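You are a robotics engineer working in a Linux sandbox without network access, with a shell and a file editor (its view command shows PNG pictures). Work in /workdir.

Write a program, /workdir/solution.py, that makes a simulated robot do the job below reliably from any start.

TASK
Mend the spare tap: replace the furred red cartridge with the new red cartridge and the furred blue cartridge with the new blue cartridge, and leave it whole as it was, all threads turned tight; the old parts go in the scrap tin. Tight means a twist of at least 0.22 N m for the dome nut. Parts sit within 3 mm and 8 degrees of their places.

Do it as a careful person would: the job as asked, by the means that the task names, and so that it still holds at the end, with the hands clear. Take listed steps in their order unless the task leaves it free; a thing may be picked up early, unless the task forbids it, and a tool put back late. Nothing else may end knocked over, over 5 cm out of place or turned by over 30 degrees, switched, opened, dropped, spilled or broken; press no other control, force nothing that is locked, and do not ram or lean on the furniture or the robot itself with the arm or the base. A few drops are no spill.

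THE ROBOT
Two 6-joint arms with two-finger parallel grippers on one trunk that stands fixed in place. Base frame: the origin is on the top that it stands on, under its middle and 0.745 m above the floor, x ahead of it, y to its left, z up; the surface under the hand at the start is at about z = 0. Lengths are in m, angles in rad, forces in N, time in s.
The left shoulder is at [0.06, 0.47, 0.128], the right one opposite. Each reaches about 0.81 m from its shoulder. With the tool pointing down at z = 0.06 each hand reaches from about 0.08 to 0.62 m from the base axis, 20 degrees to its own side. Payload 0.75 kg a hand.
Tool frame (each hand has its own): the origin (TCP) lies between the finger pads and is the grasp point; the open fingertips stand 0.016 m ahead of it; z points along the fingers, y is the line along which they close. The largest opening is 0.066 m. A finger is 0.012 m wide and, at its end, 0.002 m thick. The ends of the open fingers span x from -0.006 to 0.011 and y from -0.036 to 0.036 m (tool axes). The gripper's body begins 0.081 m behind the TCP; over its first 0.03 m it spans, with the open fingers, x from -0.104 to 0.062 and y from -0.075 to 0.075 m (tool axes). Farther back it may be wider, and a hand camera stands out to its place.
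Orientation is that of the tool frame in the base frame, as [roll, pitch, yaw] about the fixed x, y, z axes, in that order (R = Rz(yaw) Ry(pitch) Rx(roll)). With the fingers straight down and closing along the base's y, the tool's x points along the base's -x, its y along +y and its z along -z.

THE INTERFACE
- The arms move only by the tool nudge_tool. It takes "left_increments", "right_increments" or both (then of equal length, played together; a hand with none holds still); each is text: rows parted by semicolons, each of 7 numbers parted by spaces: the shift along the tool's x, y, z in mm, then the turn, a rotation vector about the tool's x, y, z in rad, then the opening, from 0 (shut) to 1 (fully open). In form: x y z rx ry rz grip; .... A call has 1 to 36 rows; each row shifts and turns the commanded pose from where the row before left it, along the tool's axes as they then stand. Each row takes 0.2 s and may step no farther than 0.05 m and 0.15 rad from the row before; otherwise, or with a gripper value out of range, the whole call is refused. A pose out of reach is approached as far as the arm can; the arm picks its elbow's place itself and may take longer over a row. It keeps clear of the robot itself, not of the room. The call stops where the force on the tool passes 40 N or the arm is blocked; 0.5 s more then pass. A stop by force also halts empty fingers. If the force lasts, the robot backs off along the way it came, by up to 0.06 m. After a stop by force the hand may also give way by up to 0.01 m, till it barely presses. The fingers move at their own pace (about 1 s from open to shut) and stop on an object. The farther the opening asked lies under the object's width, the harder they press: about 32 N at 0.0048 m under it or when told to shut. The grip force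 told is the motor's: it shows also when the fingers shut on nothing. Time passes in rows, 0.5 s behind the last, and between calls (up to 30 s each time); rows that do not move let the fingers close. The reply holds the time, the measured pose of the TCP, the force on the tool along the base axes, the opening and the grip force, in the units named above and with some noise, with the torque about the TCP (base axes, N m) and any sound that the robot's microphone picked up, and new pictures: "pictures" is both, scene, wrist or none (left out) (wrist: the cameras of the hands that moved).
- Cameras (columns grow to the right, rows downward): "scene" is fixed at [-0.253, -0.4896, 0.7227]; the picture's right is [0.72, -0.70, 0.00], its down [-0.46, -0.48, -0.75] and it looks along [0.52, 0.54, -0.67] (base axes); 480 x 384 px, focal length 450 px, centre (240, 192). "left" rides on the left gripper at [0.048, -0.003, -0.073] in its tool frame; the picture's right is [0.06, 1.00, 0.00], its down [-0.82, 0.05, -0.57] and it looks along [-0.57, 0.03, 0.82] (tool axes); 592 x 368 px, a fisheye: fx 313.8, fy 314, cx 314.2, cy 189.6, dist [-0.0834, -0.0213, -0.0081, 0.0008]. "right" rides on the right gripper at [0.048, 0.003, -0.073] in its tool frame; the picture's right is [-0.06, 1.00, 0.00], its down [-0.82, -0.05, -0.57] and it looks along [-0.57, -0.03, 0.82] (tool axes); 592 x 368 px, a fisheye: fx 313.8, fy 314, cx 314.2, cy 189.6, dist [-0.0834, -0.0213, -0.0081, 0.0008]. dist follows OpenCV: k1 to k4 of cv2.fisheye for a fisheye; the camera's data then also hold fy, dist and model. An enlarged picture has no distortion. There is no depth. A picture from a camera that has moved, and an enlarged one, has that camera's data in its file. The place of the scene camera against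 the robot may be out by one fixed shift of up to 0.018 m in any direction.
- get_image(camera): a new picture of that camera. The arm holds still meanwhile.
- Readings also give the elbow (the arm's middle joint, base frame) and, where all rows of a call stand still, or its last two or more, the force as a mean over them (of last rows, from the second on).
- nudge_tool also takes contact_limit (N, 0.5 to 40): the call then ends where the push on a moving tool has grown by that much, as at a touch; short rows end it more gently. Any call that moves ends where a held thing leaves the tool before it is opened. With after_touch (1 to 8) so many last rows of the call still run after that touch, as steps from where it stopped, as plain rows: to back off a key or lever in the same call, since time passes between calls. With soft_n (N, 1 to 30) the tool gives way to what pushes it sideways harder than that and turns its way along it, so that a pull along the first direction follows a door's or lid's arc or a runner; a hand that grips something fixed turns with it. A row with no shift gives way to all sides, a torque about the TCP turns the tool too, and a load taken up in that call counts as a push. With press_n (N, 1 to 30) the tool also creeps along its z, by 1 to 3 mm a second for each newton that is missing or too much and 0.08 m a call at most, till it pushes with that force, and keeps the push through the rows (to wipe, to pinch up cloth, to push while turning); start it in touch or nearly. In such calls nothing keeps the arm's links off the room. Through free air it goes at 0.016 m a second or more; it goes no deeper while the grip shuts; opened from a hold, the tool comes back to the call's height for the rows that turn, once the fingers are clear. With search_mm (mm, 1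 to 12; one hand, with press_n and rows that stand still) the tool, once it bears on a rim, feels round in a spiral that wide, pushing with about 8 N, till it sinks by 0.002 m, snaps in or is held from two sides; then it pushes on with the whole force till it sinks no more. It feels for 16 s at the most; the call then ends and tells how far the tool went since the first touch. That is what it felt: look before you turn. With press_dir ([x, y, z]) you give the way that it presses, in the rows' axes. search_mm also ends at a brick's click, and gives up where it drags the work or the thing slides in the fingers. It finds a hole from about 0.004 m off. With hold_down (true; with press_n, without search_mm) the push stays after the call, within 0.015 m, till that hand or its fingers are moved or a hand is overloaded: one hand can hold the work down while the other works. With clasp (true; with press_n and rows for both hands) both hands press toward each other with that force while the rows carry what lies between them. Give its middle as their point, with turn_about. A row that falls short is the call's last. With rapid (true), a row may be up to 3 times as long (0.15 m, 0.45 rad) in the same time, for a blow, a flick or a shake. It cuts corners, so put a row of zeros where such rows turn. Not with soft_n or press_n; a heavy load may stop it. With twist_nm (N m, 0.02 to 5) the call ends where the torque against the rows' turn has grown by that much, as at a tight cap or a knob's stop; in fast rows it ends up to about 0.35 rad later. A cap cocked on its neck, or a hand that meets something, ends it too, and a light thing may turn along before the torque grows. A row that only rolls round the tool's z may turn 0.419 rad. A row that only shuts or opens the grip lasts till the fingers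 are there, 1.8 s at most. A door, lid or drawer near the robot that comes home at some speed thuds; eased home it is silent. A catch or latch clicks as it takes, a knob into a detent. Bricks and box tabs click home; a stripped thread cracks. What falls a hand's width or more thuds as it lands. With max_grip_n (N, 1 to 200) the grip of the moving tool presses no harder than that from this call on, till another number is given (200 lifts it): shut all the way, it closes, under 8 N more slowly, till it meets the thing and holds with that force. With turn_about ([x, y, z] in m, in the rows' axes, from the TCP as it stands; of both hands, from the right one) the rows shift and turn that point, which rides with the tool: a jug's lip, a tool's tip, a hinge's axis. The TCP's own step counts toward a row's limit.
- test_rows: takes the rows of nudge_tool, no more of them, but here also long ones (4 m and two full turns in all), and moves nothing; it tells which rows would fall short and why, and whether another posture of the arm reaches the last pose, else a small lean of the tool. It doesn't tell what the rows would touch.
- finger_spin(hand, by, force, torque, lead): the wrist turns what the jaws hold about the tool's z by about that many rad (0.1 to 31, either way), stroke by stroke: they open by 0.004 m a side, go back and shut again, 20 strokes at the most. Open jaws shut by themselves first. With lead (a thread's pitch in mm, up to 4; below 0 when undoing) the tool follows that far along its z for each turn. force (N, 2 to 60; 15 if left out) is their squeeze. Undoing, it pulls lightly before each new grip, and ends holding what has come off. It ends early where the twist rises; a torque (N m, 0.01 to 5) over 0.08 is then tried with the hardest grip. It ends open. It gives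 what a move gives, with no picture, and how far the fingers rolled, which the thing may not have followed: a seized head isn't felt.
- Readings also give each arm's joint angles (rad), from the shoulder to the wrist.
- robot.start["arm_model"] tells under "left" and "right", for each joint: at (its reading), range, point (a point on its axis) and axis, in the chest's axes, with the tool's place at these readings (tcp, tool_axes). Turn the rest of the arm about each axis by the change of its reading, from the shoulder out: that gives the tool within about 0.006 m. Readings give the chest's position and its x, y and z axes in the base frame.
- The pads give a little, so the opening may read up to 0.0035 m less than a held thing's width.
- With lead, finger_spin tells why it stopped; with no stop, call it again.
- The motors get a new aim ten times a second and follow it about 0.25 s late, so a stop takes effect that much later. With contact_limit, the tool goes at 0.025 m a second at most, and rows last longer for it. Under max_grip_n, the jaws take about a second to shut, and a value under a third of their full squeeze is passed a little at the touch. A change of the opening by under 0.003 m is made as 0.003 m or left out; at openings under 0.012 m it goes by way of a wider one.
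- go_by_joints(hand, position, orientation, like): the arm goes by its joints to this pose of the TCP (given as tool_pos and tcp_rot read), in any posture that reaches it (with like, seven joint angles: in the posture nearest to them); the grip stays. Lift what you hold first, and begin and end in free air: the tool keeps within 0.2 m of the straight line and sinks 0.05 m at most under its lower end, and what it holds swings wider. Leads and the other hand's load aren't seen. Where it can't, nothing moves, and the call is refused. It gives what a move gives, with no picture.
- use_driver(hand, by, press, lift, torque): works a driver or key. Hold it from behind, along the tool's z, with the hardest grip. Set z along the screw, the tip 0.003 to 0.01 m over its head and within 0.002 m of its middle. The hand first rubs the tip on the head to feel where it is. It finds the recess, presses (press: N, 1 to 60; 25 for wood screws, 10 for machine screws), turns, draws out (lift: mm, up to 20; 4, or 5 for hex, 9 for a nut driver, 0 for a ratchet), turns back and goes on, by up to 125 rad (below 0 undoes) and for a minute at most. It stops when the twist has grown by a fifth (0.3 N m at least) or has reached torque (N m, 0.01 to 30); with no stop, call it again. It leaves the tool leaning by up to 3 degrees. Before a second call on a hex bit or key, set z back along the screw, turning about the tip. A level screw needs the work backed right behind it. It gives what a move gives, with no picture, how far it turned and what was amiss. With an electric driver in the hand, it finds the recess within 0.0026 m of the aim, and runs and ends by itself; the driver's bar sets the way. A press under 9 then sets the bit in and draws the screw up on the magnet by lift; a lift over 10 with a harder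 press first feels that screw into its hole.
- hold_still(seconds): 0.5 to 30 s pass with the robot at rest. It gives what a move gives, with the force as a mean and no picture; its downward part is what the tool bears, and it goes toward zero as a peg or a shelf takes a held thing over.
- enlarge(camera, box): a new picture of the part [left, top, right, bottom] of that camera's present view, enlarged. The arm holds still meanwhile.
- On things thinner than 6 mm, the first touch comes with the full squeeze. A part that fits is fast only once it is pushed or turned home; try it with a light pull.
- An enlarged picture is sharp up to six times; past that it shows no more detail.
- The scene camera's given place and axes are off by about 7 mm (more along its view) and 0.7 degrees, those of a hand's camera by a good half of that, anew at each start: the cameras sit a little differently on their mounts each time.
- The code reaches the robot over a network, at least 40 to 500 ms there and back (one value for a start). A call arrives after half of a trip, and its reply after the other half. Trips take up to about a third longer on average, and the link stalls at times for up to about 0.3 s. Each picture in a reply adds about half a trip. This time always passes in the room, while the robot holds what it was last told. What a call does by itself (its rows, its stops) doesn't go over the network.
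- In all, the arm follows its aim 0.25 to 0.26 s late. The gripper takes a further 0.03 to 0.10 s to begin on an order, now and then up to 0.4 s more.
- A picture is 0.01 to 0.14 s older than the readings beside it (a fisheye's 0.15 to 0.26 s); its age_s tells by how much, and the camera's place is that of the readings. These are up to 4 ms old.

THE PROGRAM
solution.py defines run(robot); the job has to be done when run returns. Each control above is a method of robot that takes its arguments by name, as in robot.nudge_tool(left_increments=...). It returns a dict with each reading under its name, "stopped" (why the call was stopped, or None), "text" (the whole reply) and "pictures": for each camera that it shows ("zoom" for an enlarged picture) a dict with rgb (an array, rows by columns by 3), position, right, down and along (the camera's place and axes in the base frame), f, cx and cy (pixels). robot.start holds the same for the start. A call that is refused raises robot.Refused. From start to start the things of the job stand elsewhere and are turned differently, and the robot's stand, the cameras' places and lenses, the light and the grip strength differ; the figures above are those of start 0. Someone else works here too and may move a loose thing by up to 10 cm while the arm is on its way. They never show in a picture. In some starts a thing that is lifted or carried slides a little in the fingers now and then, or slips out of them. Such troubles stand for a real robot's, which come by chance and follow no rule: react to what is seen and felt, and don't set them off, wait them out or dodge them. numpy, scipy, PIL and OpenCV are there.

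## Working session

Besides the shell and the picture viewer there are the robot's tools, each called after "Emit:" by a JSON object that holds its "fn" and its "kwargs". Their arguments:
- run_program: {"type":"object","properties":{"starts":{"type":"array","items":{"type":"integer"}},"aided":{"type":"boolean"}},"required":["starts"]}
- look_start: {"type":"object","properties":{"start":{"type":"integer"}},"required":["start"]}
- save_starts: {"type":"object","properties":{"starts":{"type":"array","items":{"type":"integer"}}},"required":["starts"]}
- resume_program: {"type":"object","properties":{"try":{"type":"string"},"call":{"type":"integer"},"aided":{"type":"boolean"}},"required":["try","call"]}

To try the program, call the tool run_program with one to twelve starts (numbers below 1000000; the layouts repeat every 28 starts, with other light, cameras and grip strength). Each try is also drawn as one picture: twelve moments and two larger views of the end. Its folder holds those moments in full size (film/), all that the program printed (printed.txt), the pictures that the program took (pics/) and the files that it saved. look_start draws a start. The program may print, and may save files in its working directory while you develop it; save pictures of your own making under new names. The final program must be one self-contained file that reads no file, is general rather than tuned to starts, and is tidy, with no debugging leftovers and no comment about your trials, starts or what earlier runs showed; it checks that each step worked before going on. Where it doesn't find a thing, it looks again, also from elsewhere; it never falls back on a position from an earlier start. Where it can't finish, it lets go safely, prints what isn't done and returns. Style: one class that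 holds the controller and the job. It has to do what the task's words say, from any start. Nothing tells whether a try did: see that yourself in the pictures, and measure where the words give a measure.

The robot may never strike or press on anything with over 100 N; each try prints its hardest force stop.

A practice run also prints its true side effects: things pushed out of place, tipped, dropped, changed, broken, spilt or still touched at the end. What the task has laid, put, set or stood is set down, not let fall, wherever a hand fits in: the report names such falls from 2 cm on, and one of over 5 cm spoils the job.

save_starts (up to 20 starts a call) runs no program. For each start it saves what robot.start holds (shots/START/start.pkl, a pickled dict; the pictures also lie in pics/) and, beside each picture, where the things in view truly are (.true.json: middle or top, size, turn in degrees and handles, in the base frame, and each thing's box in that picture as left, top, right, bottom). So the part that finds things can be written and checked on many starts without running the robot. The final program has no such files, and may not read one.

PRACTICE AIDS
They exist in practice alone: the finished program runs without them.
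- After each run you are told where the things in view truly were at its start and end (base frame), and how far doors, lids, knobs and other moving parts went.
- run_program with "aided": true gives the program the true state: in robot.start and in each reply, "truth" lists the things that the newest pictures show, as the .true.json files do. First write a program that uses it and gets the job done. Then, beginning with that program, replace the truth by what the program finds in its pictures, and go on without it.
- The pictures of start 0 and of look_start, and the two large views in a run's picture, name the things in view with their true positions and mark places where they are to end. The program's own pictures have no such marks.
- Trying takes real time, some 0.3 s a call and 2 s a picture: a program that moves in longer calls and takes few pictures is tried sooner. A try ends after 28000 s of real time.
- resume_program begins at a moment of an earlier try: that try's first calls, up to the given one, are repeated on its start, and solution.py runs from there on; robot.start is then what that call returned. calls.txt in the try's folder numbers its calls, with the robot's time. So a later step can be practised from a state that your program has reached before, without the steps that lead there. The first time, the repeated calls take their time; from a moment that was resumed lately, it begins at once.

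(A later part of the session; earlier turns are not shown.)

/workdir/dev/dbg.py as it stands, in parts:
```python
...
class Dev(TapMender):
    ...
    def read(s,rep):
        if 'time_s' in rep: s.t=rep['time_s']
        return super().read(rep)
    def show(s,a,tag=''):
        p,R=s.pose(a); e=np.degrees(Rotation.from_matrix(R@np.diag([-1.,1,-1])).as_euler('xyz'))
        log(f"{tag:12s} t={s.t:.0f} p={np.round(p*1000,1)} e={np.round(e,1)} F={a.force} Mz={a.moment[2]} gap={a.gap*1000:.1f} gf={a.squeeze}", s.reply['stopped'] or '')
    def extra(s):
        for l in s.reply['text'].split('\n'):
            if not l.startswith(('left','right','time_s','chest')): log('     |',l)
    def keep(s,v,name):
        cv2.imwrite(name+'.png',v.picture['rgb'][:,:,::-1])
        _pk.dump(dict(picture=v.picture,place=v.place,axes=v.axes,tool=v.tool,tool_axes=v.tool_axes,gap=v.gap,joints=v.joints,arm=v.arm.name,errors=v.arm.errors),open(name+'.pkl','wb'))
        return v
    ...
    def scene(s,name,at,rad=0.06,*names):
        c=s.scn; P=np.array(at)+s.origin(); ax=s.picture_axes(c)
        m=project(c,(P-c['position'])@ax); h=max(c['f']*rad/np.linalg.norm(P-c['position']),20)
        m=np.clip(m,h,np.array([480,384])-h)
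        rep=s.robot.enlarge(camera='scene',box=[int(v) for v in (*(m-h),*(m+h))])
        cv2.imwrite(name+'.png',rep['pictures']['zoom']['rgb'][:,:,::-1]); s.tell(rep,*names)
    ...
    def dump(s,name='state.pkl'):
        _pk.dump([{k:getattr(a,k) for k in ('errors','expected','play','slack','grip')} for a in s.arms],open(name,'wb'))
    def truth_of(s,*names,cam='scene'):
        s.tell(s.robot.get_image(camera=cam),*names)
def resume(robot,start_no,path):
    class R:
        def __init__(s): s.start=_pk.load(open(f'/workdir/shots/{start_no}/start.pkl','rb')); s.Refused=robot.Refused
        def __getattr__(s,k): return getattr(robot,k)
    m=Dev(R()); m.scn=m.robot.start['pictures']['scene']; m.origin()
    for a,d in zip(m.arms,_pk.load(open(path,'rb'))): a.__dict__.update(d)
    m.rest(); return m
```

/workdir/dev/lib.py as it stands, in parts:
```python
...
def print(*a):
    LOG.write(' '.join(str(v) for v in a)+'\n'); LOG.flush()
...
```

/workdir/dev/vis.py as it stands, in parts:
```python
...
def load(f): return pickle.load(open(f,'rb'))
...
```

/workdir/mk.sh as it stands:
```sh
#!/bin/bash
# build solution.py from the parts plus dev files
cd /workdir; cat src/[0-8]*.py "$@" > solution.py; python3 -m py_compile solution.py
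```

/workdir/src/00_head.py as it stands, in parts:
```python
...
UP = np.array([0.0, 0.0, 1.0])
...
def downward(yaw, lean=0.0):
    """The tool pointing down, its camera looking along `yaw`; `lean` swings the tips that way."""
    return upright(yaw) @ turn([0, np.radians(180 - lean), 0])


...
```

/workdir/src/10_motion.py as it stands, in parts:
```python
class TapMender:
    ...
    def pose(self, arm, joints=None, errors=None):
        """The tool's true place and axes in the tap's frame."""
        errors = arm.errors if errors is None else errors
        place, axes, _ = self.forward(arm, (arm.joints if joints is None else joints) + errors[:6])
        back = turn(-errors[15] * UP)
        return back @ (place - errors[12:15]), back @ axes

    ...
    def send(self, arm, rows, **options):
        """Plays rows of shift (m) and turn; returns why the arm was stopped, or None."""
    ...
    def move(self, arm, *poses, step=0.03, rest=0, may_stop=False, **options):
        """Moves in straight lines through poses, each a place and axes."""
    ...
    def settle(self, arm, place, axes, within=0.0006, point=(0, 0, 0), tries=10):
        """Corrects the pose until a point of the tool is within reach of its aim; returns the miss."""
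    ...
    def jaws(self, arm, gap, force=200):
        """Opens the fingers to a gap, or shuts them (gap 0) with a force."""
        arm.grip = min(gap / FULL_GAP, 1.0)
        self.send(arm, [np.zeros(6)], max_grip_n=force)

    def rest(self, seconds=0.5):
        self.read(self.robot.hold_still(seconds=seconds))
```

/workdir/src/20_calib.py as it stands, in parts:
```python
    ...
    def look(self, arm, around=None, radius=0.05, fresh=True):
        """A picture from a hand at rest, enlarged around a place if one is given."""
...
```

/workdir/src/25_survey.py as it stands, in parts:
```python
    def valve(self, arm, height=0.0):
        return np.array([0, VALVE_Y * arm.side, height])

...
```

```bash
cd /workdir; cat dev/dbg.py; cat dev/e4.py; cat dev/e5.py; ls runs; ls runs/009_start8; tail -5 runs/009_start8/calls.txt; cat tmp/mont.py
```

```text
import pickle as _pk, builtins as _b
np.set_printoptions(precision=2, suppress=True, linewidth=200)
LOG=open('log.txt','w')
def log(*a):
    LOG.write(' '.join(str(v) for v in a)+'\n'); LOG.flush()
class Dev(TapMender):
    n=0; truth=None
    def read(s,rep):
        if 'time_s' in rep: s.t=rep['time_s']
        return super().read(rep)
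    def show(s,a,tag=''):
        p,R=s.pose(a); e=np.degrees(Rotation.from_matrix(R@np.diag([-1.,1,-1])).as_euler('xyz'))
        log(f"{tag:12s} t={s.t:.0f} p={np.round(p*1000,1)} e={np.round(e,1)} F={a.force} Mz={a.moment[2]} gap={a.gap*1000:.1f} gf={a.squeeze}", s.reply['stopped'] or '')
    def extra(s):
        for l in s.reply['text'].split('\n'):
            if not l.startswith(('left','right','time_s','chest')): log('     |',l)
    def keep(s,v,name):
        cv2.imwrite(name+'.png',v.picture['rgb'][:,:,::-1])
        _pk.dump(dict(picture=v.picture,place=v.place,axes=v.axes,tool=v.tool,tool_axes=v.tool_axes,gap=v.gap,joints=v.joints,arm=v.arm.name,errors=v.arm.errors),open(name+'.pkl','wb'))
        return v
    def origin(s):
        if not hasattr(s,'O'):
            T=s.robot.start.get('truth') or s.robot.get_image(camera='scene').get('truth')
            s.O=np.array([t for t in T if t['name']=='green work board'][0]['centre'])*[1,1,0]+[.03,0,0]
        return s.O
    def scene(s,name,at,rad=0.06,*names):
        c=s.scn; P=np.array(at)+s.origin(); ax=s.picture_axes(c)
        m=project(c,(P-c['position'])@ax); h=max(c['f']*rad/np.linalg.norm(P-c['position']),20)
        m=np.clip(m,h,np.array([480,384])-h)
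        rep=s.robot.enlarge(camera='scene',box=[int(v) for v in (*(m-h),*(m+h))])
        cv2.imwrite(name+'.png',rep['pictures']['zoom']['rgb'][:,:,::-1]); s.tell(rep,*names)
    def tell(s,rep,*names):
        for x in rep.get('truth') or []:
            if any(n in x['name'] for n in names): log('     T',x['name'],np.round((np.array(x['centre'])-s.origin())*1000),'yaw',x['yaw'],'tilt',x.get('tilt'),x.get('foot_top_z'),x['size'])
    def dump(s,name='state.pkl'):
        _pk.dump([{k:getattr(a,k) for k in ('errors','expected','play','slack','grip')} for a in s.arms],open(name,'wb'))
    def truth_of(s,*names,cam='scene'):
        s.tell(s.robot.get_image(camera=cam),*names)
def resume(robot,start_no,path):
    class R:
        def __init__(s): s.start=_pk.load(open(f'/workdir/shots/{start_no}/start.pkl','rb')); s.Refused=robot.Refused
        def __getattr__(s,k): return getattr(robot,k)
    m=Dev(R()); m.scn=m.robot.start['pictures']['scene']; m.origin()
    for a,d in zip(m.arms,_pk.load(open(path,'rb'))): a.__dict__.update(d)
    m.rest(); return m
def run(robot):
    m=Dev(robot); m.scn=robot.start['pictures']['scene']; m.origin()
    m.find_tap()
    for a in m.arms: m.home(a)
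    a=m.right
    m.calibrate(a)
    log([(o.kind,int(o.agreeing),int(o.share*100)) for o in a.outlines]); log(np.degrees(a.errors[:6]),a.errors[6:9]*1000,np.degrees(a.errors[9:12]),(a.errors[12:15]-m.O)*1000,'play',np.degrees(a.play))
    m.move(a,([0,-.2,.2],downward(90)))
    rng=np.random.default_rng(0)
    for i in range(8):
        P=m.valve(a,.18)+rng.uniform(-.01,.01,3); R=downward(rng.uniform(0,90))
        m.move(a,(P,R)); e0=(m.pose(a)[0]-P)*1000; t=m.t
        miss=m.settle(a,P,R,.0004); log('settle',e0,(m.pose(a)[0]-P)*1000,np.degrees(turn_of(m.pose(a)[1]@R.T)),round(m.t-t,1))
    V=m.valve(a); R=downward(90)
    m.move(a,(V+.16*UP,R)); m.settle(a,V+.16*UP,R); m.show(a,'over')
    m.keep(m.look(a,V+.12*UP,.045),'h0'); m.scene('s0',V+.09*UP)
    m.move(a,(V+.126*UP,R),step=.01); m.show(a,'down'); m.settle(a,V+.126*UP,R); m.show(a,'settled')
    m.jaws(a,0); m.show(a,'grip'); m.keep(m.look(a,V+.12*UP,.045),'h1'); m.scene('s1',V+.11*UP,.06,'cold')
    for z in (.13,.135,.14,.15,.16,.17):
        p=m.pose(a)[0]
        m.move(a,(V+z*UP,R),step=.005,may_stop=True); m.show(a,f'pull{z}'); m.extra()
    m.keep(m.look(a,m.pose(a)[0],.045),'h2'); m.scene('s2',V+.13*UP,.07,'cold','dome','furred')
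    m.dump()
def run(robot):
    m=resume(robot,8,'/workdir/runs/008_start8/state.pkl'); a=m.right
    V=m.valve(a); R=downward(90)
    P=np.array([.05,-.24,0])
    m.move(a,(V+.2*UP,R),(P+.2*UP,R),(P+.045*UP,R)); m.show(a,'over'); m.truth_of('cold')
    m.move(a,(P+.025*UP,R),step=.004); m.show(a,'set'); m.truth_of('cold')
    m.jaws(a,.066); m.move(a,(P+.07*UP,R)); m.truth_of('cold'); m.keep(m.look(a,P+.025*UP,.045),'p0')
    R=downward(-60)
    m.move(a,(P+.17*UP,R),(V+.17*UP,R),(V+.14*UP,R)); m.keep(m.look(a,V+.1*UP,.04),'n0')
    m.move(a,(V+.085*UP,R),step=.01); m.settle(a,V+.085*UP,R); m.show(a,'at nut')
    for k in range(6):
        m.jaws(a,0); m.show(a,'grip')
        if k==0: m.keep(m.look(a,V+.09*UP,.045),'n1'); m.scene('s0',V+.08*UP,.06)
        for i in range(3):
            st=m.send(a,[np.r_[0,0,-.00004,0,0,-np.radians(80)/12]]*12); m.show(a,'turn'); m.extra()
        m.truth_of('dome')
        z=m.pose(a)[0][2]
        m.jaws(a,.06); m.truth_of('dome'); m.scene(f's{k+1}',V+.08*UP,.06)
        m.move(a,(V+z*UP,R)); m.settle(a,V+z*UP,R); m.show(a,'back')
    m.dump()
002_start1
004_start0
005_start0
006_start0
006_start3
006_start5
006_start7
007_start5
008_start8
009_start8
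calls.txt
film
film.png
log.txt
n0.pkl
n0.png
n1.pkl
n1.png
p0.pkl
p0.png
pics
printed.txt
s0.png
s1.png
s2.png
s3.png
s4.png
s5.png
s6.png
solution.py
state.pkl
200 306.5 s nudge_tool
201 307.9 s nudge_tool
202 309.2 s nudge_tool
203 310.6 s nudge_tool
204 312.0 s nudge_tool
import sys,cv2,numpy as np
# usage: mont.py out cols height files...
out,cols,h=sys.argv[1],int(sys.argv[2]),int(sys.argv[3])
ims=[]
for f in sys.argv[4:]:
    im=cv2.imread(f)
    if im is None: print('missing',f); continue
    s=h/im.shape[0]; im=cv2.resize(im,(int(im.shape[1]*s),h),interpolation=cv2.INTER_AREA if s<1 else cv2.INTER_CUBIC)
    cv2.putText(im,f.split('/')[-1][:-4],(3,13),cv2.FONT_HERSHEY_SIMPLEX,0.45,(0,255,255),1)
    ims.append(im)
w=max(i.shape[1] for i in ims)
ims=[np.pad(i,((0,0),(0,w-i.shape[1]),(0,0))) for i in ims]
while len(ims)%cols: ims.append(np.zeros_like(ims[0]))
cv2.imwrite(out,np.vstack([np.hstack(ims[i:i+cols]) for i in range(0,len(ims),cols)]))
```

```bash
cd /workdir; ls shots/8 shots/8/pics; python3 -c "
import json
T=json.load(open('shots/8/pics/000_scene.true.json'))
T=T if isinstance(T,list) else T.get('things',T)
for t in T: print(t)
"; tail -30 runs/009_start8/log.txt
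```

```text
shots/8:
pics
start.pkl

shots/8/pics:
000_left.json
000_left.png
000_left.true.json
000_right.json
000_right.png
000_right.true.json
000_scene.json
000_scene.png
000_scene.true.json
{'name': 'new red cartridge', 'centre': [0.247, -0.235, 0.04], 'size': [0.025, 0.029, 0.062], 'yaw': 122.0, 'tilt': 0, 'foot_top_z': [0.009, 0.071], 'box': [252, 307, 271, 350]}
{'name': 'new blue cartridge', 'centre': [0.466, -0.092, 0.04], 'size': [0.025, 0.029, 0.062], 'yaw': -88.0, 'tilt': 0, 'foot_top_z': [0.009, 0.071], 'box': [357, 243, 376, 278]}
{'name': 'dome nut', 'centre': [0.36, 0.04, 0.086], 'size': [0.047, 0.047, 0.035], 'yaw': -90.0, 'tilt': 0, 'foot_top_z': [0.069, 0.104], 'box': [277, 197, 302, 221]}
{'name': 'hot tap head', 'centre': [0.36, 0.04, 0.123], 'size': [0.057, 0.057, 0.032], 'yaw': -90.0, 'tilt': 0, 'foot_top_z': [0.107, 0.139], 'box': [276, 178, 306, 200]}
{'name': 'dome nut', 'centre': [0.36, -0.14, 0.086], 'size': [0.047, 0.047, 0.035], 'yaw': -90.0, 'tilt': 0, 'foot_top_z': [0.069, 0.104], 'box': [304, 242, 336, 273]}
{'name': 'cold tap head', 'centre': [0.36, -0.14, 0.123], 'size': [0.057, 0.057, 0.032], 'yaw': -90.0, 'tilt': 0, 'foot_top_z': [0.107, 0.139], 'box': [304, 220, 341, 248]}
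{'name': 'scrap', 'top': [0.36, 0.178, 0.013], 'size': [0.104, 0.144], 'yaw': -90.0}
{'name': 'spare tap', 'centre': [0.319, -0.05, 0.079], 'size': [0.27, 0.203, 0.141], 'yaw': -90.0, 'tilt': 0, 'foot_top_z': [0.009, 0.15], 'box': [223, 202, 364, 317]}
{'name': 'green work board', 'centre': [0.33, -0.05, 0.005], 'size': [0.6, 0.28, 0.009], 'yaw': -90.0, 'tilt': 0, 'foot_top_z': [0.0, 0.009], 'box': [194, 198, 450, 384]}
{'name': 'scrap tin', 'centre': [0.36, 0.178, 0.021], 'size': [0.11, 0.15, 0.024], 'yaw': -90.0, 'tilt': 0, 'foot_top_z': [0.009, 0.033], 'box': [235, 193, 310, 225]}
{'name': 'spare tap leaflet', 'centre': [0.649, -0.01, 0.133], 'size': [0.42, 0.193, 0.265], 'yaw': -89.0, 'tilt': 0, 'foot_top_z': [0.0, 0.265], 'box': [347, 94, 480, 319]}
     T dome nut [ 0. 90. 86.] yaw -90.0 tilt 0 [0.069, 0.104] [0.047, 0.047, 0.035]
     T dome nut [  0. -90.  89.] yaw -91.0 tilt 0 [0.072, 0.107] [0.047, 0.047, 0.035]
back         t=245 p=[ -0.3 -90.6  90. ] e=[ -0.3   0.2 -60.5] F=[11.8 11.9  0. ] Mz=0.05 gap=60.0 gf=0.1 
grip         t=246 p=[  0.3 -89.8  90.1] e=[ -0.1   0.2 -60.9] F=[ 7.1  7.2 -0.6] Mz=0.0 gap=46.1 gf=32.0 
turn         t=249 p=[  0.2 -90.1  90.3] e=[ 0.1  0.  18.7] F=[4.9 6.7 0.2] Mz=-0.12 gap=46.1 gf=32.8 
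turn         t=252 p=[  0.2 -90.3  90.6] e=[ 0.1 -0.1 98.7] F=[ 5.8  4.6 -0.4] Mz=-0.09 gap=46.1 gf=33.0 
turn         t=255 p=[  0.2 -90.4  90.8] e=[ -0.1  -0.  178.8] F=[6.9 8.1 0.2] Mz=-0.04 gap=46.1 gf=32.7 
     T dome nut [ 0. 90. 86.] yaw -90.0 tilt 0 [0.069, 0.104] [0.047, 0.047, 0.035]
     T dome nut [  0. -90.  90.] yaw 149.0 tilt 0 [0.073, 0.108] [0.047, 0.047, 0.035]
     T dome nut [ 0. 90. 86.] yaw -90.0 tilt 0 [0.069, 0.104] [0.047, 0.047, 0.035]
     T dome nut [  0. -90.  90.] yaw 149.0 tilt 0 [0.073, 0.108] [0.047, 0.047, 0.035]
back         t=266 p=[  0.3 -90.1  91.2] e=[  0.    0.4 -60.2] F=[ 0.   0.3 -6.5] Mz=0.01 gap=60.0 gf=0.1 
grip         t=268 p=[ -0.2 -90.2  91.3] e=[ -0.    0.3 -60.2] F=[-1.2 -1.9 -1.5] Mz=-0.02 gap=46.1 gf=32.3 
turn         t=271 p=[ -0.2 -90.3  91.7] e=[ 0.3  0.1 19.5] F=[2.8 3.6 0. ] Mz=-0.1 gap=46.1 gf=32.7 
turn         t=274 p=[  0.4 -90.3  92.4] e=[ 0.1 -0.2 99.7] F=[3.1 2.4 0.5] Mz=-0.01 gap=46.1 gf=33.1 
turn         t=277 p=[  0.5 -90.   92.5] e=[ -0.3  -0.  179.8] F=[ 6.1  5.3 -1. ] Mz=0.07 gap=46.1 gf=32.9 
     T dome nut [ 0. 90. 86.] yaw -90.0 tilt 0 [0.069, 0.104] [0.047, 0.047, 0.035]
     T dome nut [  0. -90.  91.] yaw 29.0 tilt 1 [0.073, 0.109] [0.047, 0.047, 0.035]
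     T dome nut [ 0. 90. 86.] yaw -90.0 tilt 0 [0.069, 0.104] [0.047, 0.047, 0.035]
     T dome nut [  0. -90.  91.] yaw 29.0 tilt 0 [0.073, 0.108] [0.047, 0.047, 0.035]
back         t=286 p=[  0.1 -90.   92.1] e=[  0.1  -0.  -60. ] F=[-1.9 -2.1 -8. ] Mz=-0.07 gap=60.0 gf=0.1 
grip         t=288 p=[  0.1 -90.   92.1] e=[  0.1  -0.  -60. ] F=[0.7 0.2 0.3] Mz=0.0 gap=46.1 gf=32.0 
turn         t=291 p=[ -0.2 -90.   93.8] e=[-0.2 -0.  19.4] F=[-1.6 -2.6 -1.4] Mz=0.0 gap=46.1 gf=32.8 
turn         t=294 p=[  0.2 -89.7  94.1] e=[-0.1 -0.  99.8] F=[1.1 1.  0.1] Mz=-0.04 gap=46.1 gf=32.6 
turn         t=297 p=[  0.  -89.8  94.1] e=[  0.    0.  179.7] F=[-1.  -1.6  0.7] Mz=-0.07 gap=46.1 gf=33.0 
     T dome nut [ 0. 90. 86.] yaw -90.0 tilt 0 [0.069, 0.104] [0.047, 0.047, 0.035]
     T dome nut [  0. -90.  93.] yaw -91.0 tilt 0 [0.075, 0.11] [0.047, 0.047, 0.035]
     T dome nut [ 0. 90. 86.] yaw -90.0 tilt 0 [0.069, 0.104] [0.047, 0.047, 0.035]
     T dome nut [  0. -90.  91.] yaw -91.0 tilt 0 [0.073, 0.108] [0.047, 0.047, 0.035]
back         t=312 p=[  0.1 -90.   94.7] e=[ -0.5  -0.1 -59.8] F=[ 8.4  9.3 -2.3] Mz=0.03 gap=60.0 gf=0.0 
```

View /workdir/runs/009_start8/film.png

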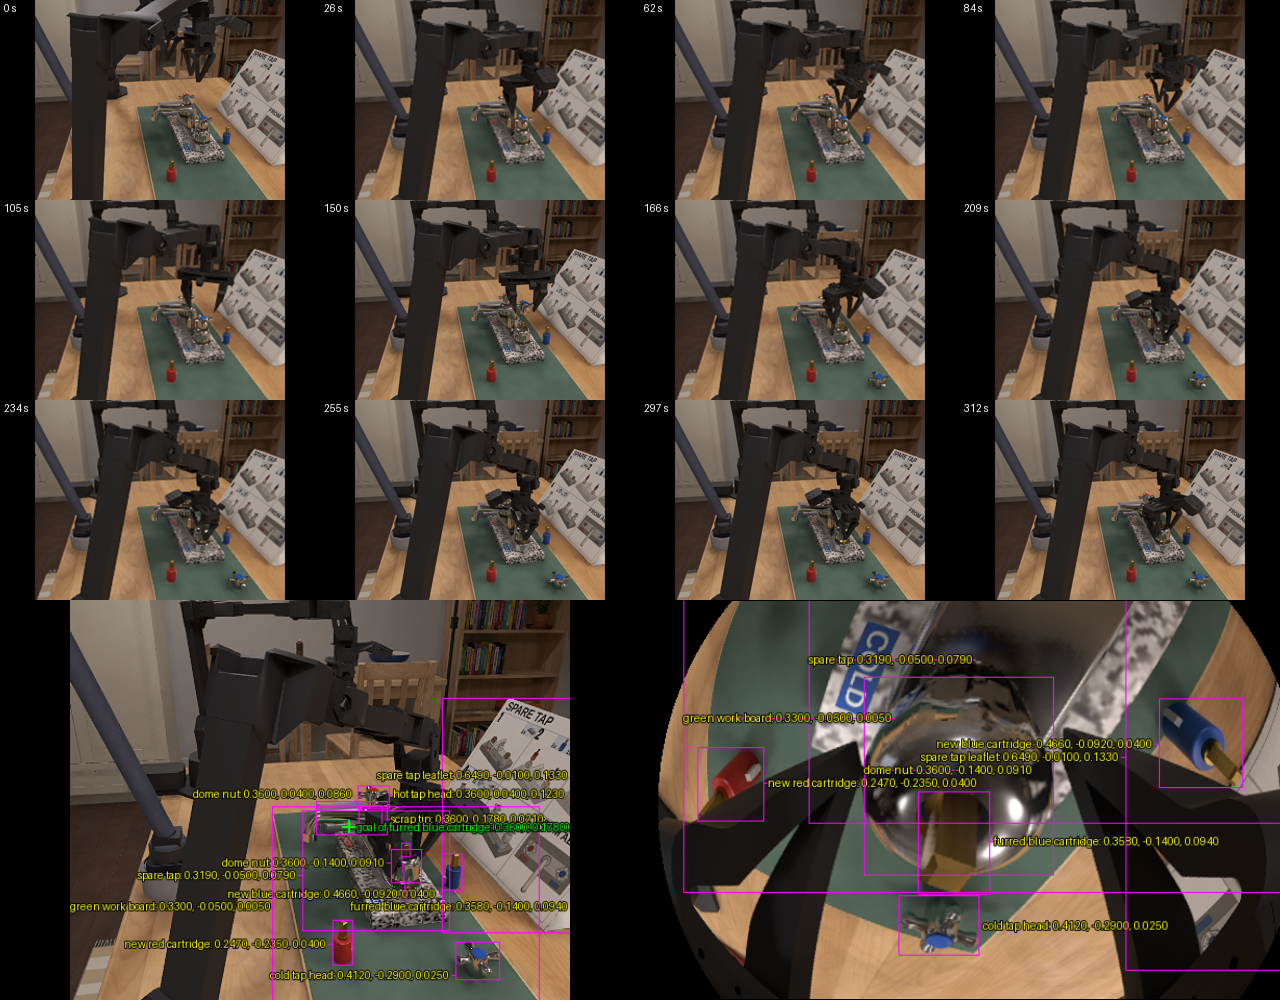

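```bash
cd /workdir; cat > dev/e6.py <<'EOF'
def run(robot):
    m=resume(robot,8,'/workdir/runs/009_start8/state.pkl'); a=m.right
    V=m.valve(a); R=downward(-60)
    m.move(a,(V+.089*UP,R),step=.005); m.settle(a,V+.089*UP,R); m.jaws(a,0); m.show(a,'grip')
    m.move(a,(V+.16*UP,R),step=.006); m.show(a,'lifted'); m.truth_of('dome','furred')
    m.keep(m.look(a,m.pose(a)[0],.045),'n0')
    P=np.array([-.02,-.25,0]); R=downward(90)
    m.move(a,(V+.18*UP,R),(P+.18*UP,R),(P+.045*UP,R)); m.show(a,'over'); m.truth_of('dome')
    m.move(a,(P+.024*UP,R),step=.004); m.show(a,'set'); m.truth_of('dome')
    m.jaws(a,.066); m.move(a,(P+.07*UP,R)); m.truth_of('dome'); m.keep(m.look(a,P+.025*UP,.045),'p0')
    m.move(a,(P+.17*UP,R),(V+.16*UP,R)); m.keep(m.look(a,V+.09*UP,.04),'c0'); m.scene('s0',V+.08*UP,.05,'furred')
    m.move(a,(V+.16*UP,downward(180))); m.keep(m.look(a,V+.09*UP,.04),'c1')
    R=downward(0)
    m.move(a,(V+.16*UP,R)); m.keep(m.look(a,V+.09*UP,.04),'c2')
    m.jaws(a,.03)
    m.move(a,(V+.119*UP,R),step=.01); m.settle(a,V+.119*UP,R); m.jaws(a,0); m.show(a,'grip')
    m.keep(m.look(a,V+.1*UP,.04),'c3')
    for z in (.125,.13,.135,.14,.15,.16,.17):
        m.move(a,(V+z*UP,R),step=.005,may_stop=True); m.show(a,f'pull{z}'); m.extra()
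    m.truth_of('furred')
    m.keep(m.look(a,m.pose(a)[0]-.02*UP,.04),'c4'); m.scene('s1',V+.09*UP,.05,'furred')
    m.move(a,(V+[0,-.04,.17],R)); m.keep(m.look(a,V+.075*UP,.03),'k0')
    m.move(a,(V+[.04,-.0,.16],R)); m.keep(m.look(a,V+.075*UP,.03),'k1')
    m.move(a,(V+[.0,-.05,.15],downward(180))); m.keep(m.look(a,V+.075*UP,.03),'k2'); m.scene('s2',V+.07*UP,.035,'furred')
    m.dump()
EOF
./mk.sh dev/dbg.py dev/e6.py
```

```text
(no output)
```

Emit:
{"fn": "resume_program", "kwargs": {"try": "009_start8", "call": 204, "aided": true}}

```text
start 8: the program ran to its end; ended at 382 s after 61 calls; force stops 0; side effects: dm cold old is still touched; picture: runs/010_start8/film.png
truly, at the start (base frame, m): new red cartridge middle [0.247, -0.235, 0.04], turned 122.0 degrees; new blue cartridge middle [0.466, -0.092, 0.04], turned -88.0 degrees; dome nut middle [0.36, 0.04, 0.086], turned -90.0 degrees; hot tap head middle [0.36, 0.04, 0.123], turned -90.0 degrees; dome nut middle [0.36, -0.14, 0.086], turned -90.0 degrees; cold tap head middle [0.36, -0.14, 0.123], turned -90.0 degrees; scrap top [0.36, 0.178, 0.013], turned -90.0 degrees; spare tap middle [0.319, -0.05, 0.079], turned -90.0 degrees; green work board middle [0.33, -0.05, 0.005], turned -90.0 degrees; scrap tin middle [0.36, 0.178, 0.021], turned -90.0 degrees; spare tap leaflet middle [0.649, -0.01, 0.133], turned -89.0 degrees
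truly, at the end (base frame, m): new red cartridge middle [0.247, -0.235, 0.04], turned 122.0 degrees; new blue cartridge middle [0.466, -0.092, 0.04], turned -88.0 degrees; dome nut middle [0.36, 0.04, 0.086], turned -90.0 degrees; hot tap head middle [0.36, 0.04, 0.123], turned -90.0 degrees; dome nut middle [0.339, -0.298, 0.027], turned 59.0 degrees; cold tap head middle [0.416, -0.29, 0.025], turned -91.0 degrees; furred red cartridge middle [0.358, 0.04, 0.094], turned -90.0 degrees; furred blue cartridge middle [0.361, -0.19, 0.13], turned 90.0 degrees; scrap top [0.36, 0.178, 0.013], turned -90.0 degrees; spare tap middle [0.319, -0.05, 0.079], turned -90.0 degrees; green work board middle [0.33, -0.05, 0.005], turned -90.0 degrees; scrap tin middle [0.36, 0.178, 0.021], turned -90.0 degrees; spare tap leaflet middle [0.649, -0.01, 0.133], turned -89.0 degrees
```

```bash
cd /workdir/runs/010_start8; cat log.txt; python3 ../../tmp/mont.py ../../tmp/m.png 4 400 n0.png p0.png c0.png c1.png c2.png c3.png c4.png k0.png k1.png k2.png s1.png s2.png
```

```text
grip         t=319 p=[ -0.3 -89.9  89.5] e=[  0.3  -0.2 -60.1] F=[7.9 8.8 0.2] Mz=0.02 gap=46.1 gf=32.5 
lifted       t=322 p=[ -0.1 -90.3 158.7] e=[ -0.5  -0.1 -60.2] F=[-0.9 -1.  -8.4] Mz=0.0 gap=46.1 gf=32.8 
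     T dome nut [ 0. 90. 86.] yaw -90.0 tilt 0 [0.069, 0.104] [0.047, 0.047, 0.035]
     T dome nut [  0. -91. 160.] yaw -91.0 tilt 1 [0.142, 0.178] [0.047, 0.047, 0.035]
     T furred blue cartridge [ -2. -90.  94.] yaw -90.0 tilt 0 [0.063, 0.125] [0.025, 0.029, 0.062]
over         t=330 p=[ -19.7 -250.    47.5] e=[-0.1 -0.3 89.9] F=[2.4 0.4 4.6] Mz=-0.03 gap=46.1 gf=32.8 
     T dome nut [ 0. 90. 86.] yaw -90.0 tilt 0 [0.069, 0.104] [0.047, 0.047, 0.035]
     T dome nut [ -20. -250.   49.] yaw 59.0 tilt 1 [0.032, 0.067] [0.047, 0.047, 0.035]
set          t=332 p=[ -20.9 -248.2   24.6] e=[-0.2 -0.3 90. ] F=[ 3.5  0.7 10.9] Mz=0.05 gap=46.1 gf=32.9 
     T dome nut [ 0. 90. 86.] yaw -90.0 tilt 0 [0.069, 0.104] [0.047, 0.047, 0.035]
     T dome nut [ -21. -249.   27.] yaw 59.0 tilt 1 [0.009, 0.044] [0.047, 0.047, 0.035]
     T dome nut [ 0. 90. 86.] yaw -90.0 tilt 0 [0.069, 0.104] [0.047, 0.047, 0.035]
     T dome nut [ -21. -248.   27.] yaw 59.0 tilt 0 [0.009, 0.044] [0.047, 0.047, 0.035]
     T furred blue cartridge [ -2. -90.  94.] yaw -90.0 tilt 0 [0.063, 0.125] [0.025, 0.029, 0.062]
grip         t=362 p=[ -1.2 -90.3 118.1] e=[-0.2  0.5 -0.1] F=[-0.9 -1.6  2.6] Mz=-0.01 gap=11.7 gf=33.1 
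pull0.125    t=364 p=[ -0.9 -90.5 123.8] e=[-0.4 -0.2  0.1] F=[-1.7 -1.6 -8.4] Mz=-0.02 gap=6.8 gf=33.8 
pull0.13     t=365 p=[ -0.7 -89.6 131.2] e=[-0.1  0.1  0.1] F=[-1.9 -1.9 -8.4] Mz=0.0 gap=6.8 gf=32.7 
pull0.135    t=366 p=[ -0.2 -89.6 134.5] e=[ 0.   0.2 -0.1] F=[-2.8 -1.4 -9.4] Mz=0.0 gap=6.8 gf=33.0 
pull0.14     t=367 p=[  2.  -88.9 142.8] e=[ 0.3 -0.7  0.1] F=[-1.2 -0.4 -8.4] Mz=-0.09 gap=6.8 gf=32.6 
pull0.15     t=368 p=[  2.1 -88.7 156.5] e=[ 0.7 -0.4 -0.2] F=[-2.7 -1.6 -7.2] Mz=0.0 gap=6.8 gf=33.1 
pull0.16     t=369 p=[  0.9 -90.6 158.6] e=[ 0.3 -0.2 -0.1] F=[-0.1 -0.8 -8.4] Mz=-0.05 gap=6.8 gf=32.5 
pull0.17     t=370 p=[  0.3 -91.4 171.2] e=[-0.4 -0.3 -0.2] F=[-0.1 -1.4 -7.9] Mz=0.04 gap=6.8 gf=32.5 
     T furred blue cartridge [ -1. -92. 145.] yaw -90.0 tilt 1 [0.114, 0.177] [0.025, 0.029, 0.062]
     T furred blue cartridge [ -1. -92. 145.] yaw -90.0 tilt 1 [0.114, 0.177] [0.025, 0.029, 0.062]
     T furred blue cartridge [   1. -140.  130.] yaw 90.0 tilt 1 [0.098, 0.161] [0.025, 0.029, 0.062]
```

View /workdir/tmp/m.png

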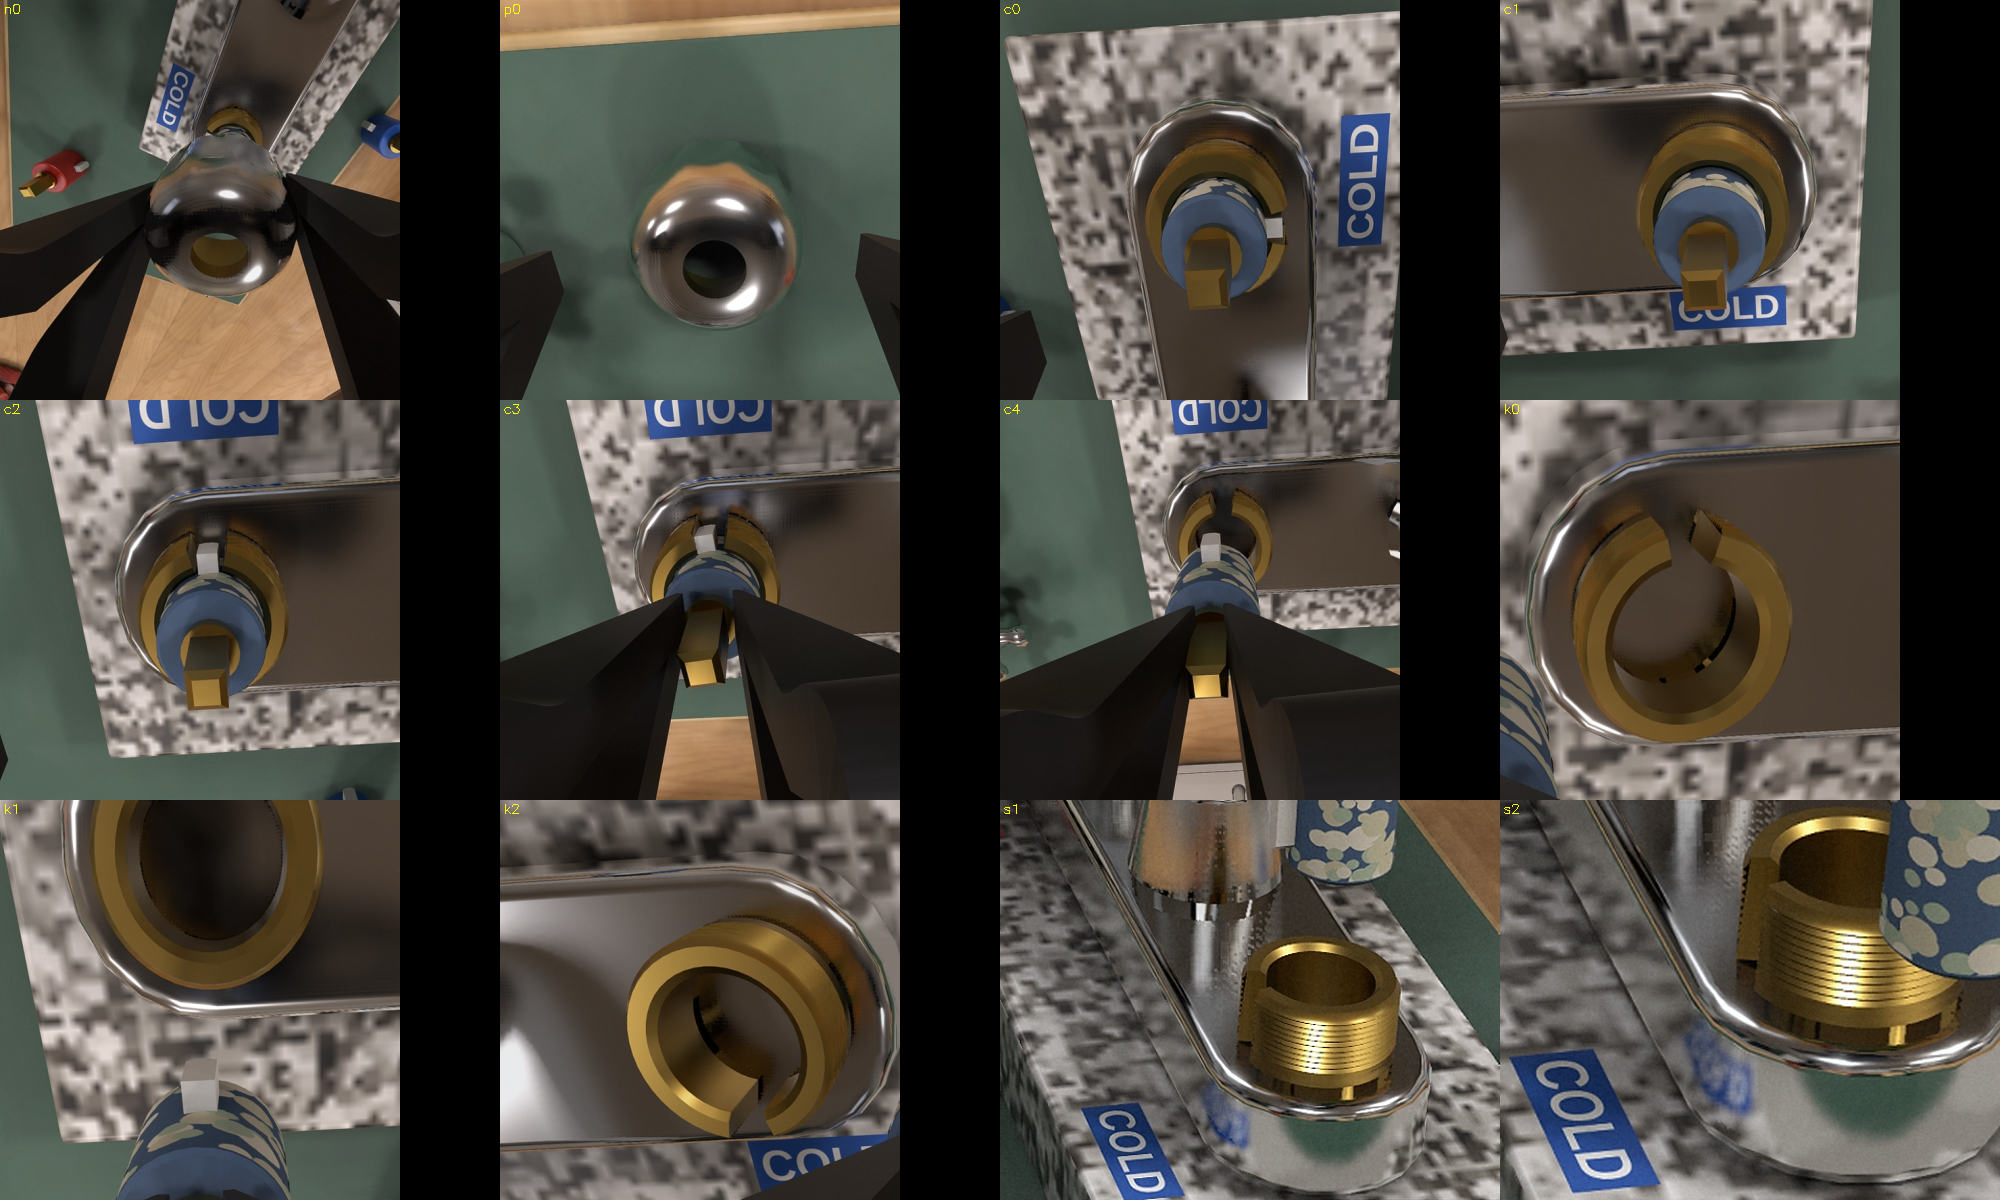

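```bash
cd /workdir; tail -2 runs/010_start8/calls.txt; cat > dev/e7.py <<'EOF'
def run(robot):
    m=resume(robot,8,'/workdir/runs/010_start8/state.pkl'); a=m.right
    V=m.valve(a); R=downward(0)
    m.move(a,(V+[0,-.03,.17],R),(V+.155*UP,R)); m.settle(a,V+.152*UP,R); m.show(a,'over'); m.truth_of('furred')
    for z in (.14,.13,.12,.115):
        m.move(a,(V+z*UP,R),step=.003,may_stop=True); m.show(a,f'ins{z}'); m.extra(); m.truth_of('furred')
    m.jaws(a,.03); m.move(a,(V+.16*UP,R)); m.truth_of('furred')
    P=np.array([-.021,-.248,0]); R=downward(90)
    m.jaws(a,.066); m.move(a,(P+.16*UP,R),(P+.05*UP,R),(P+.025*UP,R)); m.settle(a,P+.025*UP,R); m.jaws(a,0); m.show(a,'nut')
    m.move(a,(P+.16*UP,R),(V+.16*UP,R)); m.settle(a,V+.155*UP,R); m.truth_of('dome')
    for z in (.11,.10,.095,.09,.087):
        m.move(a,(V+z*UP,R),step=.004,may_stop=True); m.show(a,f'on{z}'); m.extra(); m.truth_of('dome')
    m.jaws(a,.06); m.truth_of('dome')
    m.move(a,(V+.087*UP,R),step=.004); m.settle(a,V+.087*UP,R); m.show(a,'regrip')
    m.dump('state0.pkl')
    for k in range(5):
        m.read(robot.finger_spin(hand=a.name,by=8,force=15,torque=.3,lead=1.5)); m.show(a,'spin'); m.extra(); m.truth_of('dome')
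    m.scene('s0',V+.08*UP,.05)
    m.dump()
EOF
./mk.sh dev/dbg.py dev/e7.py
```

```text
264 382.2 s enlarge
265 382.3 s enlarge
```

Emit:
{"fn": "resume_program", "kwargs": {"try": "010_start8", "call": 265, "aided": true}}

```text
start 8: the program ran to its end; ended at 493 s after 63 calls; force stops 0; side effects: dm body is still touched; dm cold nut is still touched; picture: runs/011_start8/film.png
truly, at the start (base frame, m): new red cartridge middle [0.247, -0.235, 0.04], turned 122.0 degrees; new blue cartridge middle [0.466, -0.092, 0.04], turned -88.0 degrees; dome nut middle [0.36, 0.04, 0.086], turned -90.0 degrees; hot tap head middle [0.36, 0.04, 0.123], turned -90.0 degrees; dome nut middle [0.36, -0.14, 0.086], turned -90.0 degrees; cold tap head middle [0.36, -0.14, 0.123], turned -90.0 degrees; scrap top [0.36, 0.178, 0.013], turned -90.0 degrees; spare tap middle [0.319, -0.05, 0.079], turned -90.0 degrees; green work board middle [0.33, -0.05, 0.005], turned -90.0 degrees; scrap tin middle [0.36, 0.178, 0.021], turned -90.0 degrees; spare tap leaflet middle [0.649, -0.01, 0.133], turned -89.0 degrees
truly, at the end (base frame, m): new red cartridge middle [0.247, -0.235, 0.04], turned 122.0 degrees; new blue cartridge middle [0.466, -0.092, 0.04], turned -88.0 degrees; dome nut middle [0.36, 0.04, 0.086], turned -90.0 degrees; hot tap head middle [0.36, 0.04, 0.123], turned -90.0 degrees; dome nut middle [0.36, -0.14, 0.09], turned -140.0 degrees; cold tap head middle [0.416, -0.29, 0.025], turned -91.0 degrees; furred blue cartridge middle [0.358, -0.14, 0.094], turned -88.0 degrees; scrap top [0.36, 0.178, 0.013], turned -90.0 degrees; spare tap middle [0.318, -0.05, 0.079], turned -90.0 degrees; green work board middle [0.33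, -0.05, 0.005], turned -90.0 degrees; scrap tin middle [0.36, 0.178, 0.021], turned -90.0 degrees; spare tap leaflet middle [0.649, -0.01, 0.133], turned -89.0 degrees
```

```bash
cd /workdir/runs/011_start8; grep -v "0. 90. 86" log.txt | cut -c1-330
```

```text
over         t=396 p=[ -0.4 -90.5 152. ] e=[-0.5  0.1 -0.2] F=[-10.4 -11.1  -5.2] Mz=0.02 gap=6.8 gf=33.2 
     T furred blue cartridge [ -2. -91. 126.] yaw -90.0 tilt 1 [0.095, 0.158] [0.025, 0.029, 0.062]
ins0.14      t=398 p=[  0.3 -89.2 139.6] e=[-0.4  0.2 -0.1] F=[1.8 1.5 5.5] Mz=-0.04 gap=6.8 gf=32.6 
     T furred blue cartridge [ -2. -90. 114.] yaw -90.0 tilt 1 [0.083, 0.145] [0.025, 0.029, 0.062]
ins0.13      t=399 p=[ -0.8 -89.8 128.6] e=[0.3 0.3 0.4] F=[10.5 11.9  1.9] Mz=0.01 gap=6.8 gf=33.3 
     T furred blue cartridge [ -3. -90. 103.] yaw -90.0 tilt 1 [0.071, 0.134] [0.025, 0.029, 0.062]
ins0.12      t=401 p=[  0.1 -90.4 119.6] e=[ 0.   0.1 -0.3] F=[0.8 1.3 7.3] Mz=0.06 gap=6.8 gf=33.0 
     T furred blue cartridge [ -2. -90.  94.] yaw -90.0 tilt 0 [0.063, 0.125] [0.025, 0.029, 0.062]
ins0.115     t=402 p=[  0.4 -90.3 119.2] e=[ 0.1 -0.4 -0.1] F=[ 4.   2.8 20.1] Mz=0.0 gap=6.8 gf=33.1 
     T furred blue cartridge [ -1. -90.  94.] yaw -90.0 tilt 0 [0.063, 0.125] [0.025, 0.029, 0.062]
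     T furred blue cartridge [ -2. -90.  94.] yaw -88.0 tilt 0 [0.063, 0.125] [0.025, 0.029, 0.062]
nut          t=419 p=[ -19.8 -246.    24.4] e=[ 0.  -0.5 90.2] F=[-7.5 -5.6  2.3] Mz=-0.01 gap=46.1 gf=32.5 
     T dome nut [ -1. -92. 157.] yaw 59.0 tilt 0 [0.139, 0.174] [0.047, 0.047, 0.035]
on0.11       t=430 p=[ -0.4 -90.8 110.2] e=[ 0.1 -0.1 90.1] F=[1.7 2.4 4.5] Mz=0.02 gap=46.1 gf=32.4 
     T dome nut [  0. -92. 112.] yaw 59.0 tilt 0 [0.094, 0.13] [0.047, 0.047, 0.035]
on0.1        t=431 p=[ -0.  -91.3  99.1] e=[-0.   0.2 89.6] F=[2.6 2.3 4.9] Mz=0.02 gap=46.1 gf=33.2 
     T dome nut [  0. -92. 101.] yaw 59.0 tilt 1 [0.083, 0.119] [0.047, 0.047, 0.035]
on0.095      t=432 p=[ -0.6 -90.3  97.1] e=[-0.2 -0.  90.1] F=[1.7 3.7 5.6] Mz=0.0 gap=46.1 gf=32.6 
     T dome nut [ -1. -91.  99.] yaw 59.0 tilt 0 [0.081, 0.116] [0.047, 0.047, 0.035]
on0.09       t=434 p=[ -0.3 -89.8  89.3] e=[-0.2 -0.1 89.8] F=[5.  4.2 6.4] Mz=0.11 gap=46.1 gf=33.0 
     T dome nut [  0. -90.  91.] yaw 59.0 tilt 0 [0.073, 0.108] [0.047, 0.047, 0.035]
on0.087      t=434 p=[ -0.2 -89.8  89.2] e=[-0.1 -0.2 89.8] F=[ 2.   2.1 13. ] Mz=0.03 gap=46.1 gf=32.8 
     T dome nut [  0. -90.  91.] yaw 59.0 tilt 0 [0.073, 0.108] [0.047, 0.047, 0.035]
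     T dome nut [  0. -90.  91.] yaw 59.0 tilt 0 [0.073, 0.108] [0.047, 0.047, 0.035]
regrip       t=444 p=[ -0.1 -89.9  86.2] e=[-0.1  0.4 90.5] F=[-2.8 -4.4  1.2] Mz=0.0 gap=60.0 gf=0.1 
spin         t=484 p=[  2.4 -90.2  78.7] e=[  -0.6   -1.8 -118.3] F=[ 0.4 -0.9  0.8] Mz=0.08 gap=51.7 gf=15.7 the grip shut on nothing
     | fingers rolled: 3.491
     | strokes: 2
     | stopped: the grip shut on nothing
     T dome nut [  0. -90.  90.] yaw -140.0 tilt 0 [0.073, 0.108] [0.047, 0.047, 0.035]
spin         t=486 p=[  2.4 -90.2  78.7] e=[  -0.6   -1.8 -118. ] F=[ 1.8 -1.5  1.2] Mz=0.07 gap=51.5 gf=16.4 the jaws are shut, and hold nothing
     | fingers rolled: 0.0
     | strokes: 0
     | stopped: the jaws are shut, and hold nothing
     T dome nut [  0. -90.  90.] yaw -140.0 tilt 0 [0.073, 0.108] [0.047, 0.047, 0.035]
spin         t=488 p=[  2.4 -90.2  78.7] e=[  -0.6   -1.8 -117.9] F=[ 0.3 -1.   0.9] Mz=0.08 gap=51.5 gf=16.3 the jaws are shut, and hold nothing
     | fingers rolled: 0.0
     | strokes: 0
     | stopped: the jaws are shut, and hold nothing
     T dome nut [  0. -90.  90.] yaw -140.0 tilt 0 [0.073, 0.108] [0.047, 0.047, 0.035]
spin         t=490 p=[  2.4 -90.2  78.7] e=[  -0.6   -1.8 -117.9] F=[ 1.6 -0.4  0.8] Mz=0.11 gap=51.3 gf=16.8 the jaws are shut, and hold nothing
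     | fingers rolled: 0.0
     | strokes: 0
     | stopped: the jaws are shut, and hold nothing
     T dome nut [  0. -90.  90.] yaw -140.0 tilt 0 [0.073, 0.108] [0.047, 0.047, 0.035]
spin         t=492 p=[  2.5 -90.1  78.7] e=[  -0.5   -1.8 -117.9] F=[ 1.5 -1.3  0.2] Mz=0.05 gap=51.3 gf=17.0 the jaws are shut, and hold nothing
     | fingers rolled: 0.0
     | strokes: 0
     | stopped: the jaws are shut, and hold nothing
     T dome nut [  0. -90.  90.] yaw -140.0 tilt 0 [0.073, 0.108] [0.047, 0.047, 0.035]
```

View /workdir/runs/011_start8/s0.png

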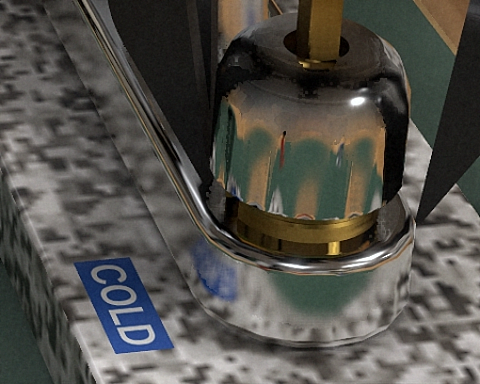

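```bash
cd /workdir; grep -n "finger_spin" runs/011_start8/calls.txt | head -1; cat > dev/e8.py <<'EOF'
def run(robot):
    m=resume(robot,8,'/workdir/runs/011_start8/state0.pkl'); a=m.right
    V=m.valve(a); R=downward(210); z=.089
    for k in range(7):
        m.move(a,(V+z*UP,R)); m.settle(a,V+z*UP,R); m.show(a,'back')
        m.jaws(a,0); m.show(a,'grip')
        m.send(a,[np.r_[0,0,.001,0,0,0]]*2); m.show(a,'press')
        for i in range(3):
            st=m.send(a,[np.r_[0,0,.00003,0,0,np.radians(100)/14]]*14,twist_nm=.2); m.show(a,'turn'); m.extra()
            if st: break
        m.truth_of('dome')
        if st:
            m.dump('state1.pkl')
            for i in range(12):
                m.send(a,[np.r_[0,0,0,0,0,np.radians(1.5)]]*2); m.rest(); m.show(a,'more'); m.extra(); m.truth_of('dome','spare tap')
            break
        z=m.pose(a)[0][2]
        m.jaws(a,.06); m.truth_of('dome')
    m.jaws(a,.06); m.truth_of('dome')
    m.scene('s0',V+.08*UP,.05)
    m.dump()
EOF
./mk.sh dev/dbg.py dev/e8.py
```

```text
318:318 483.8 s finger_spin
```

Emit:
{"fn": "resume_program", "kwargs": {"try": "011_start8", "call": 317, "aided": true}}

```text
start 8: the program ran to its end; ended at 572 s after 90 calls; force stops 0; side effects: none; picture: runs/012_start8/film.png
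truly, at the start (base frame, m): new red cartridge middle [0.247, -0.235, 0.04], turned 122.0 degrees; new blue cartridge middle [0.466, -0.092, 0.04], turned -88.0 degrees; dome nut middle [0.36, 0.04, 0.086], turned -90.0 degrees; hot tap head middle [0.36, 0.04, 0.123], turned -90.0 degrees; dome nut middle [0.36, -0.14, 0.086], turned -90.0 degrees; cold tap head middle [0.36, -0.14, 0.123], turned -90.0 degrees; scrap top [0.36, 0.178, 0.013], turned -90.0 degrees; spare tap middle [0.319, -0.05, 0.079], turned -90.0 degrees; green work board middle [0.33, -0.05, 0.005], turned -90.0 degrees; scrap tin middle [0.36, 0.178, 0.021], turned -90.0 degrees; spare tap leaflet middle [0.649, -0.01, 0.133], turned -89.0 degrees
truly, at the end (base frame, m): new red cartridge middle [0.247, -0.235, 0.04], turned 122.0 degrees; new blue cartridge middle [0.466, -0.092, 0.04], turned -88.0 degrees; dome nut middle [0.361, 0.041, 0.086], turned -90.0 degrees; hot tap head middle [0.361, 0.041, 0.123], turned -90.0 degrees; dome nut middle [0.361, -0.139, 0.086], turned 39.0 degrees; cold tap head middle [0.416, -0.29, 0.025], turned -91.0 degrees; furred blue cartridge middle [0.359, -0.139, 0.094], turned -89.0 degrees; scrap top [0.36, 0.178, 0.013], turned -90.0 degrees; spare tap middle [0.319, -0.049, 0.079], turned -90.0 degrees; green work board middle [0.33, -0.05, 0.005], turned -90.0 degrees; scrap tin middle [0.36, 0.178, 0.021], turned -90.0 degrees; spare tap leaflet middle [0.649, -0.01, 0.133], turned -89.0 degrees
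```

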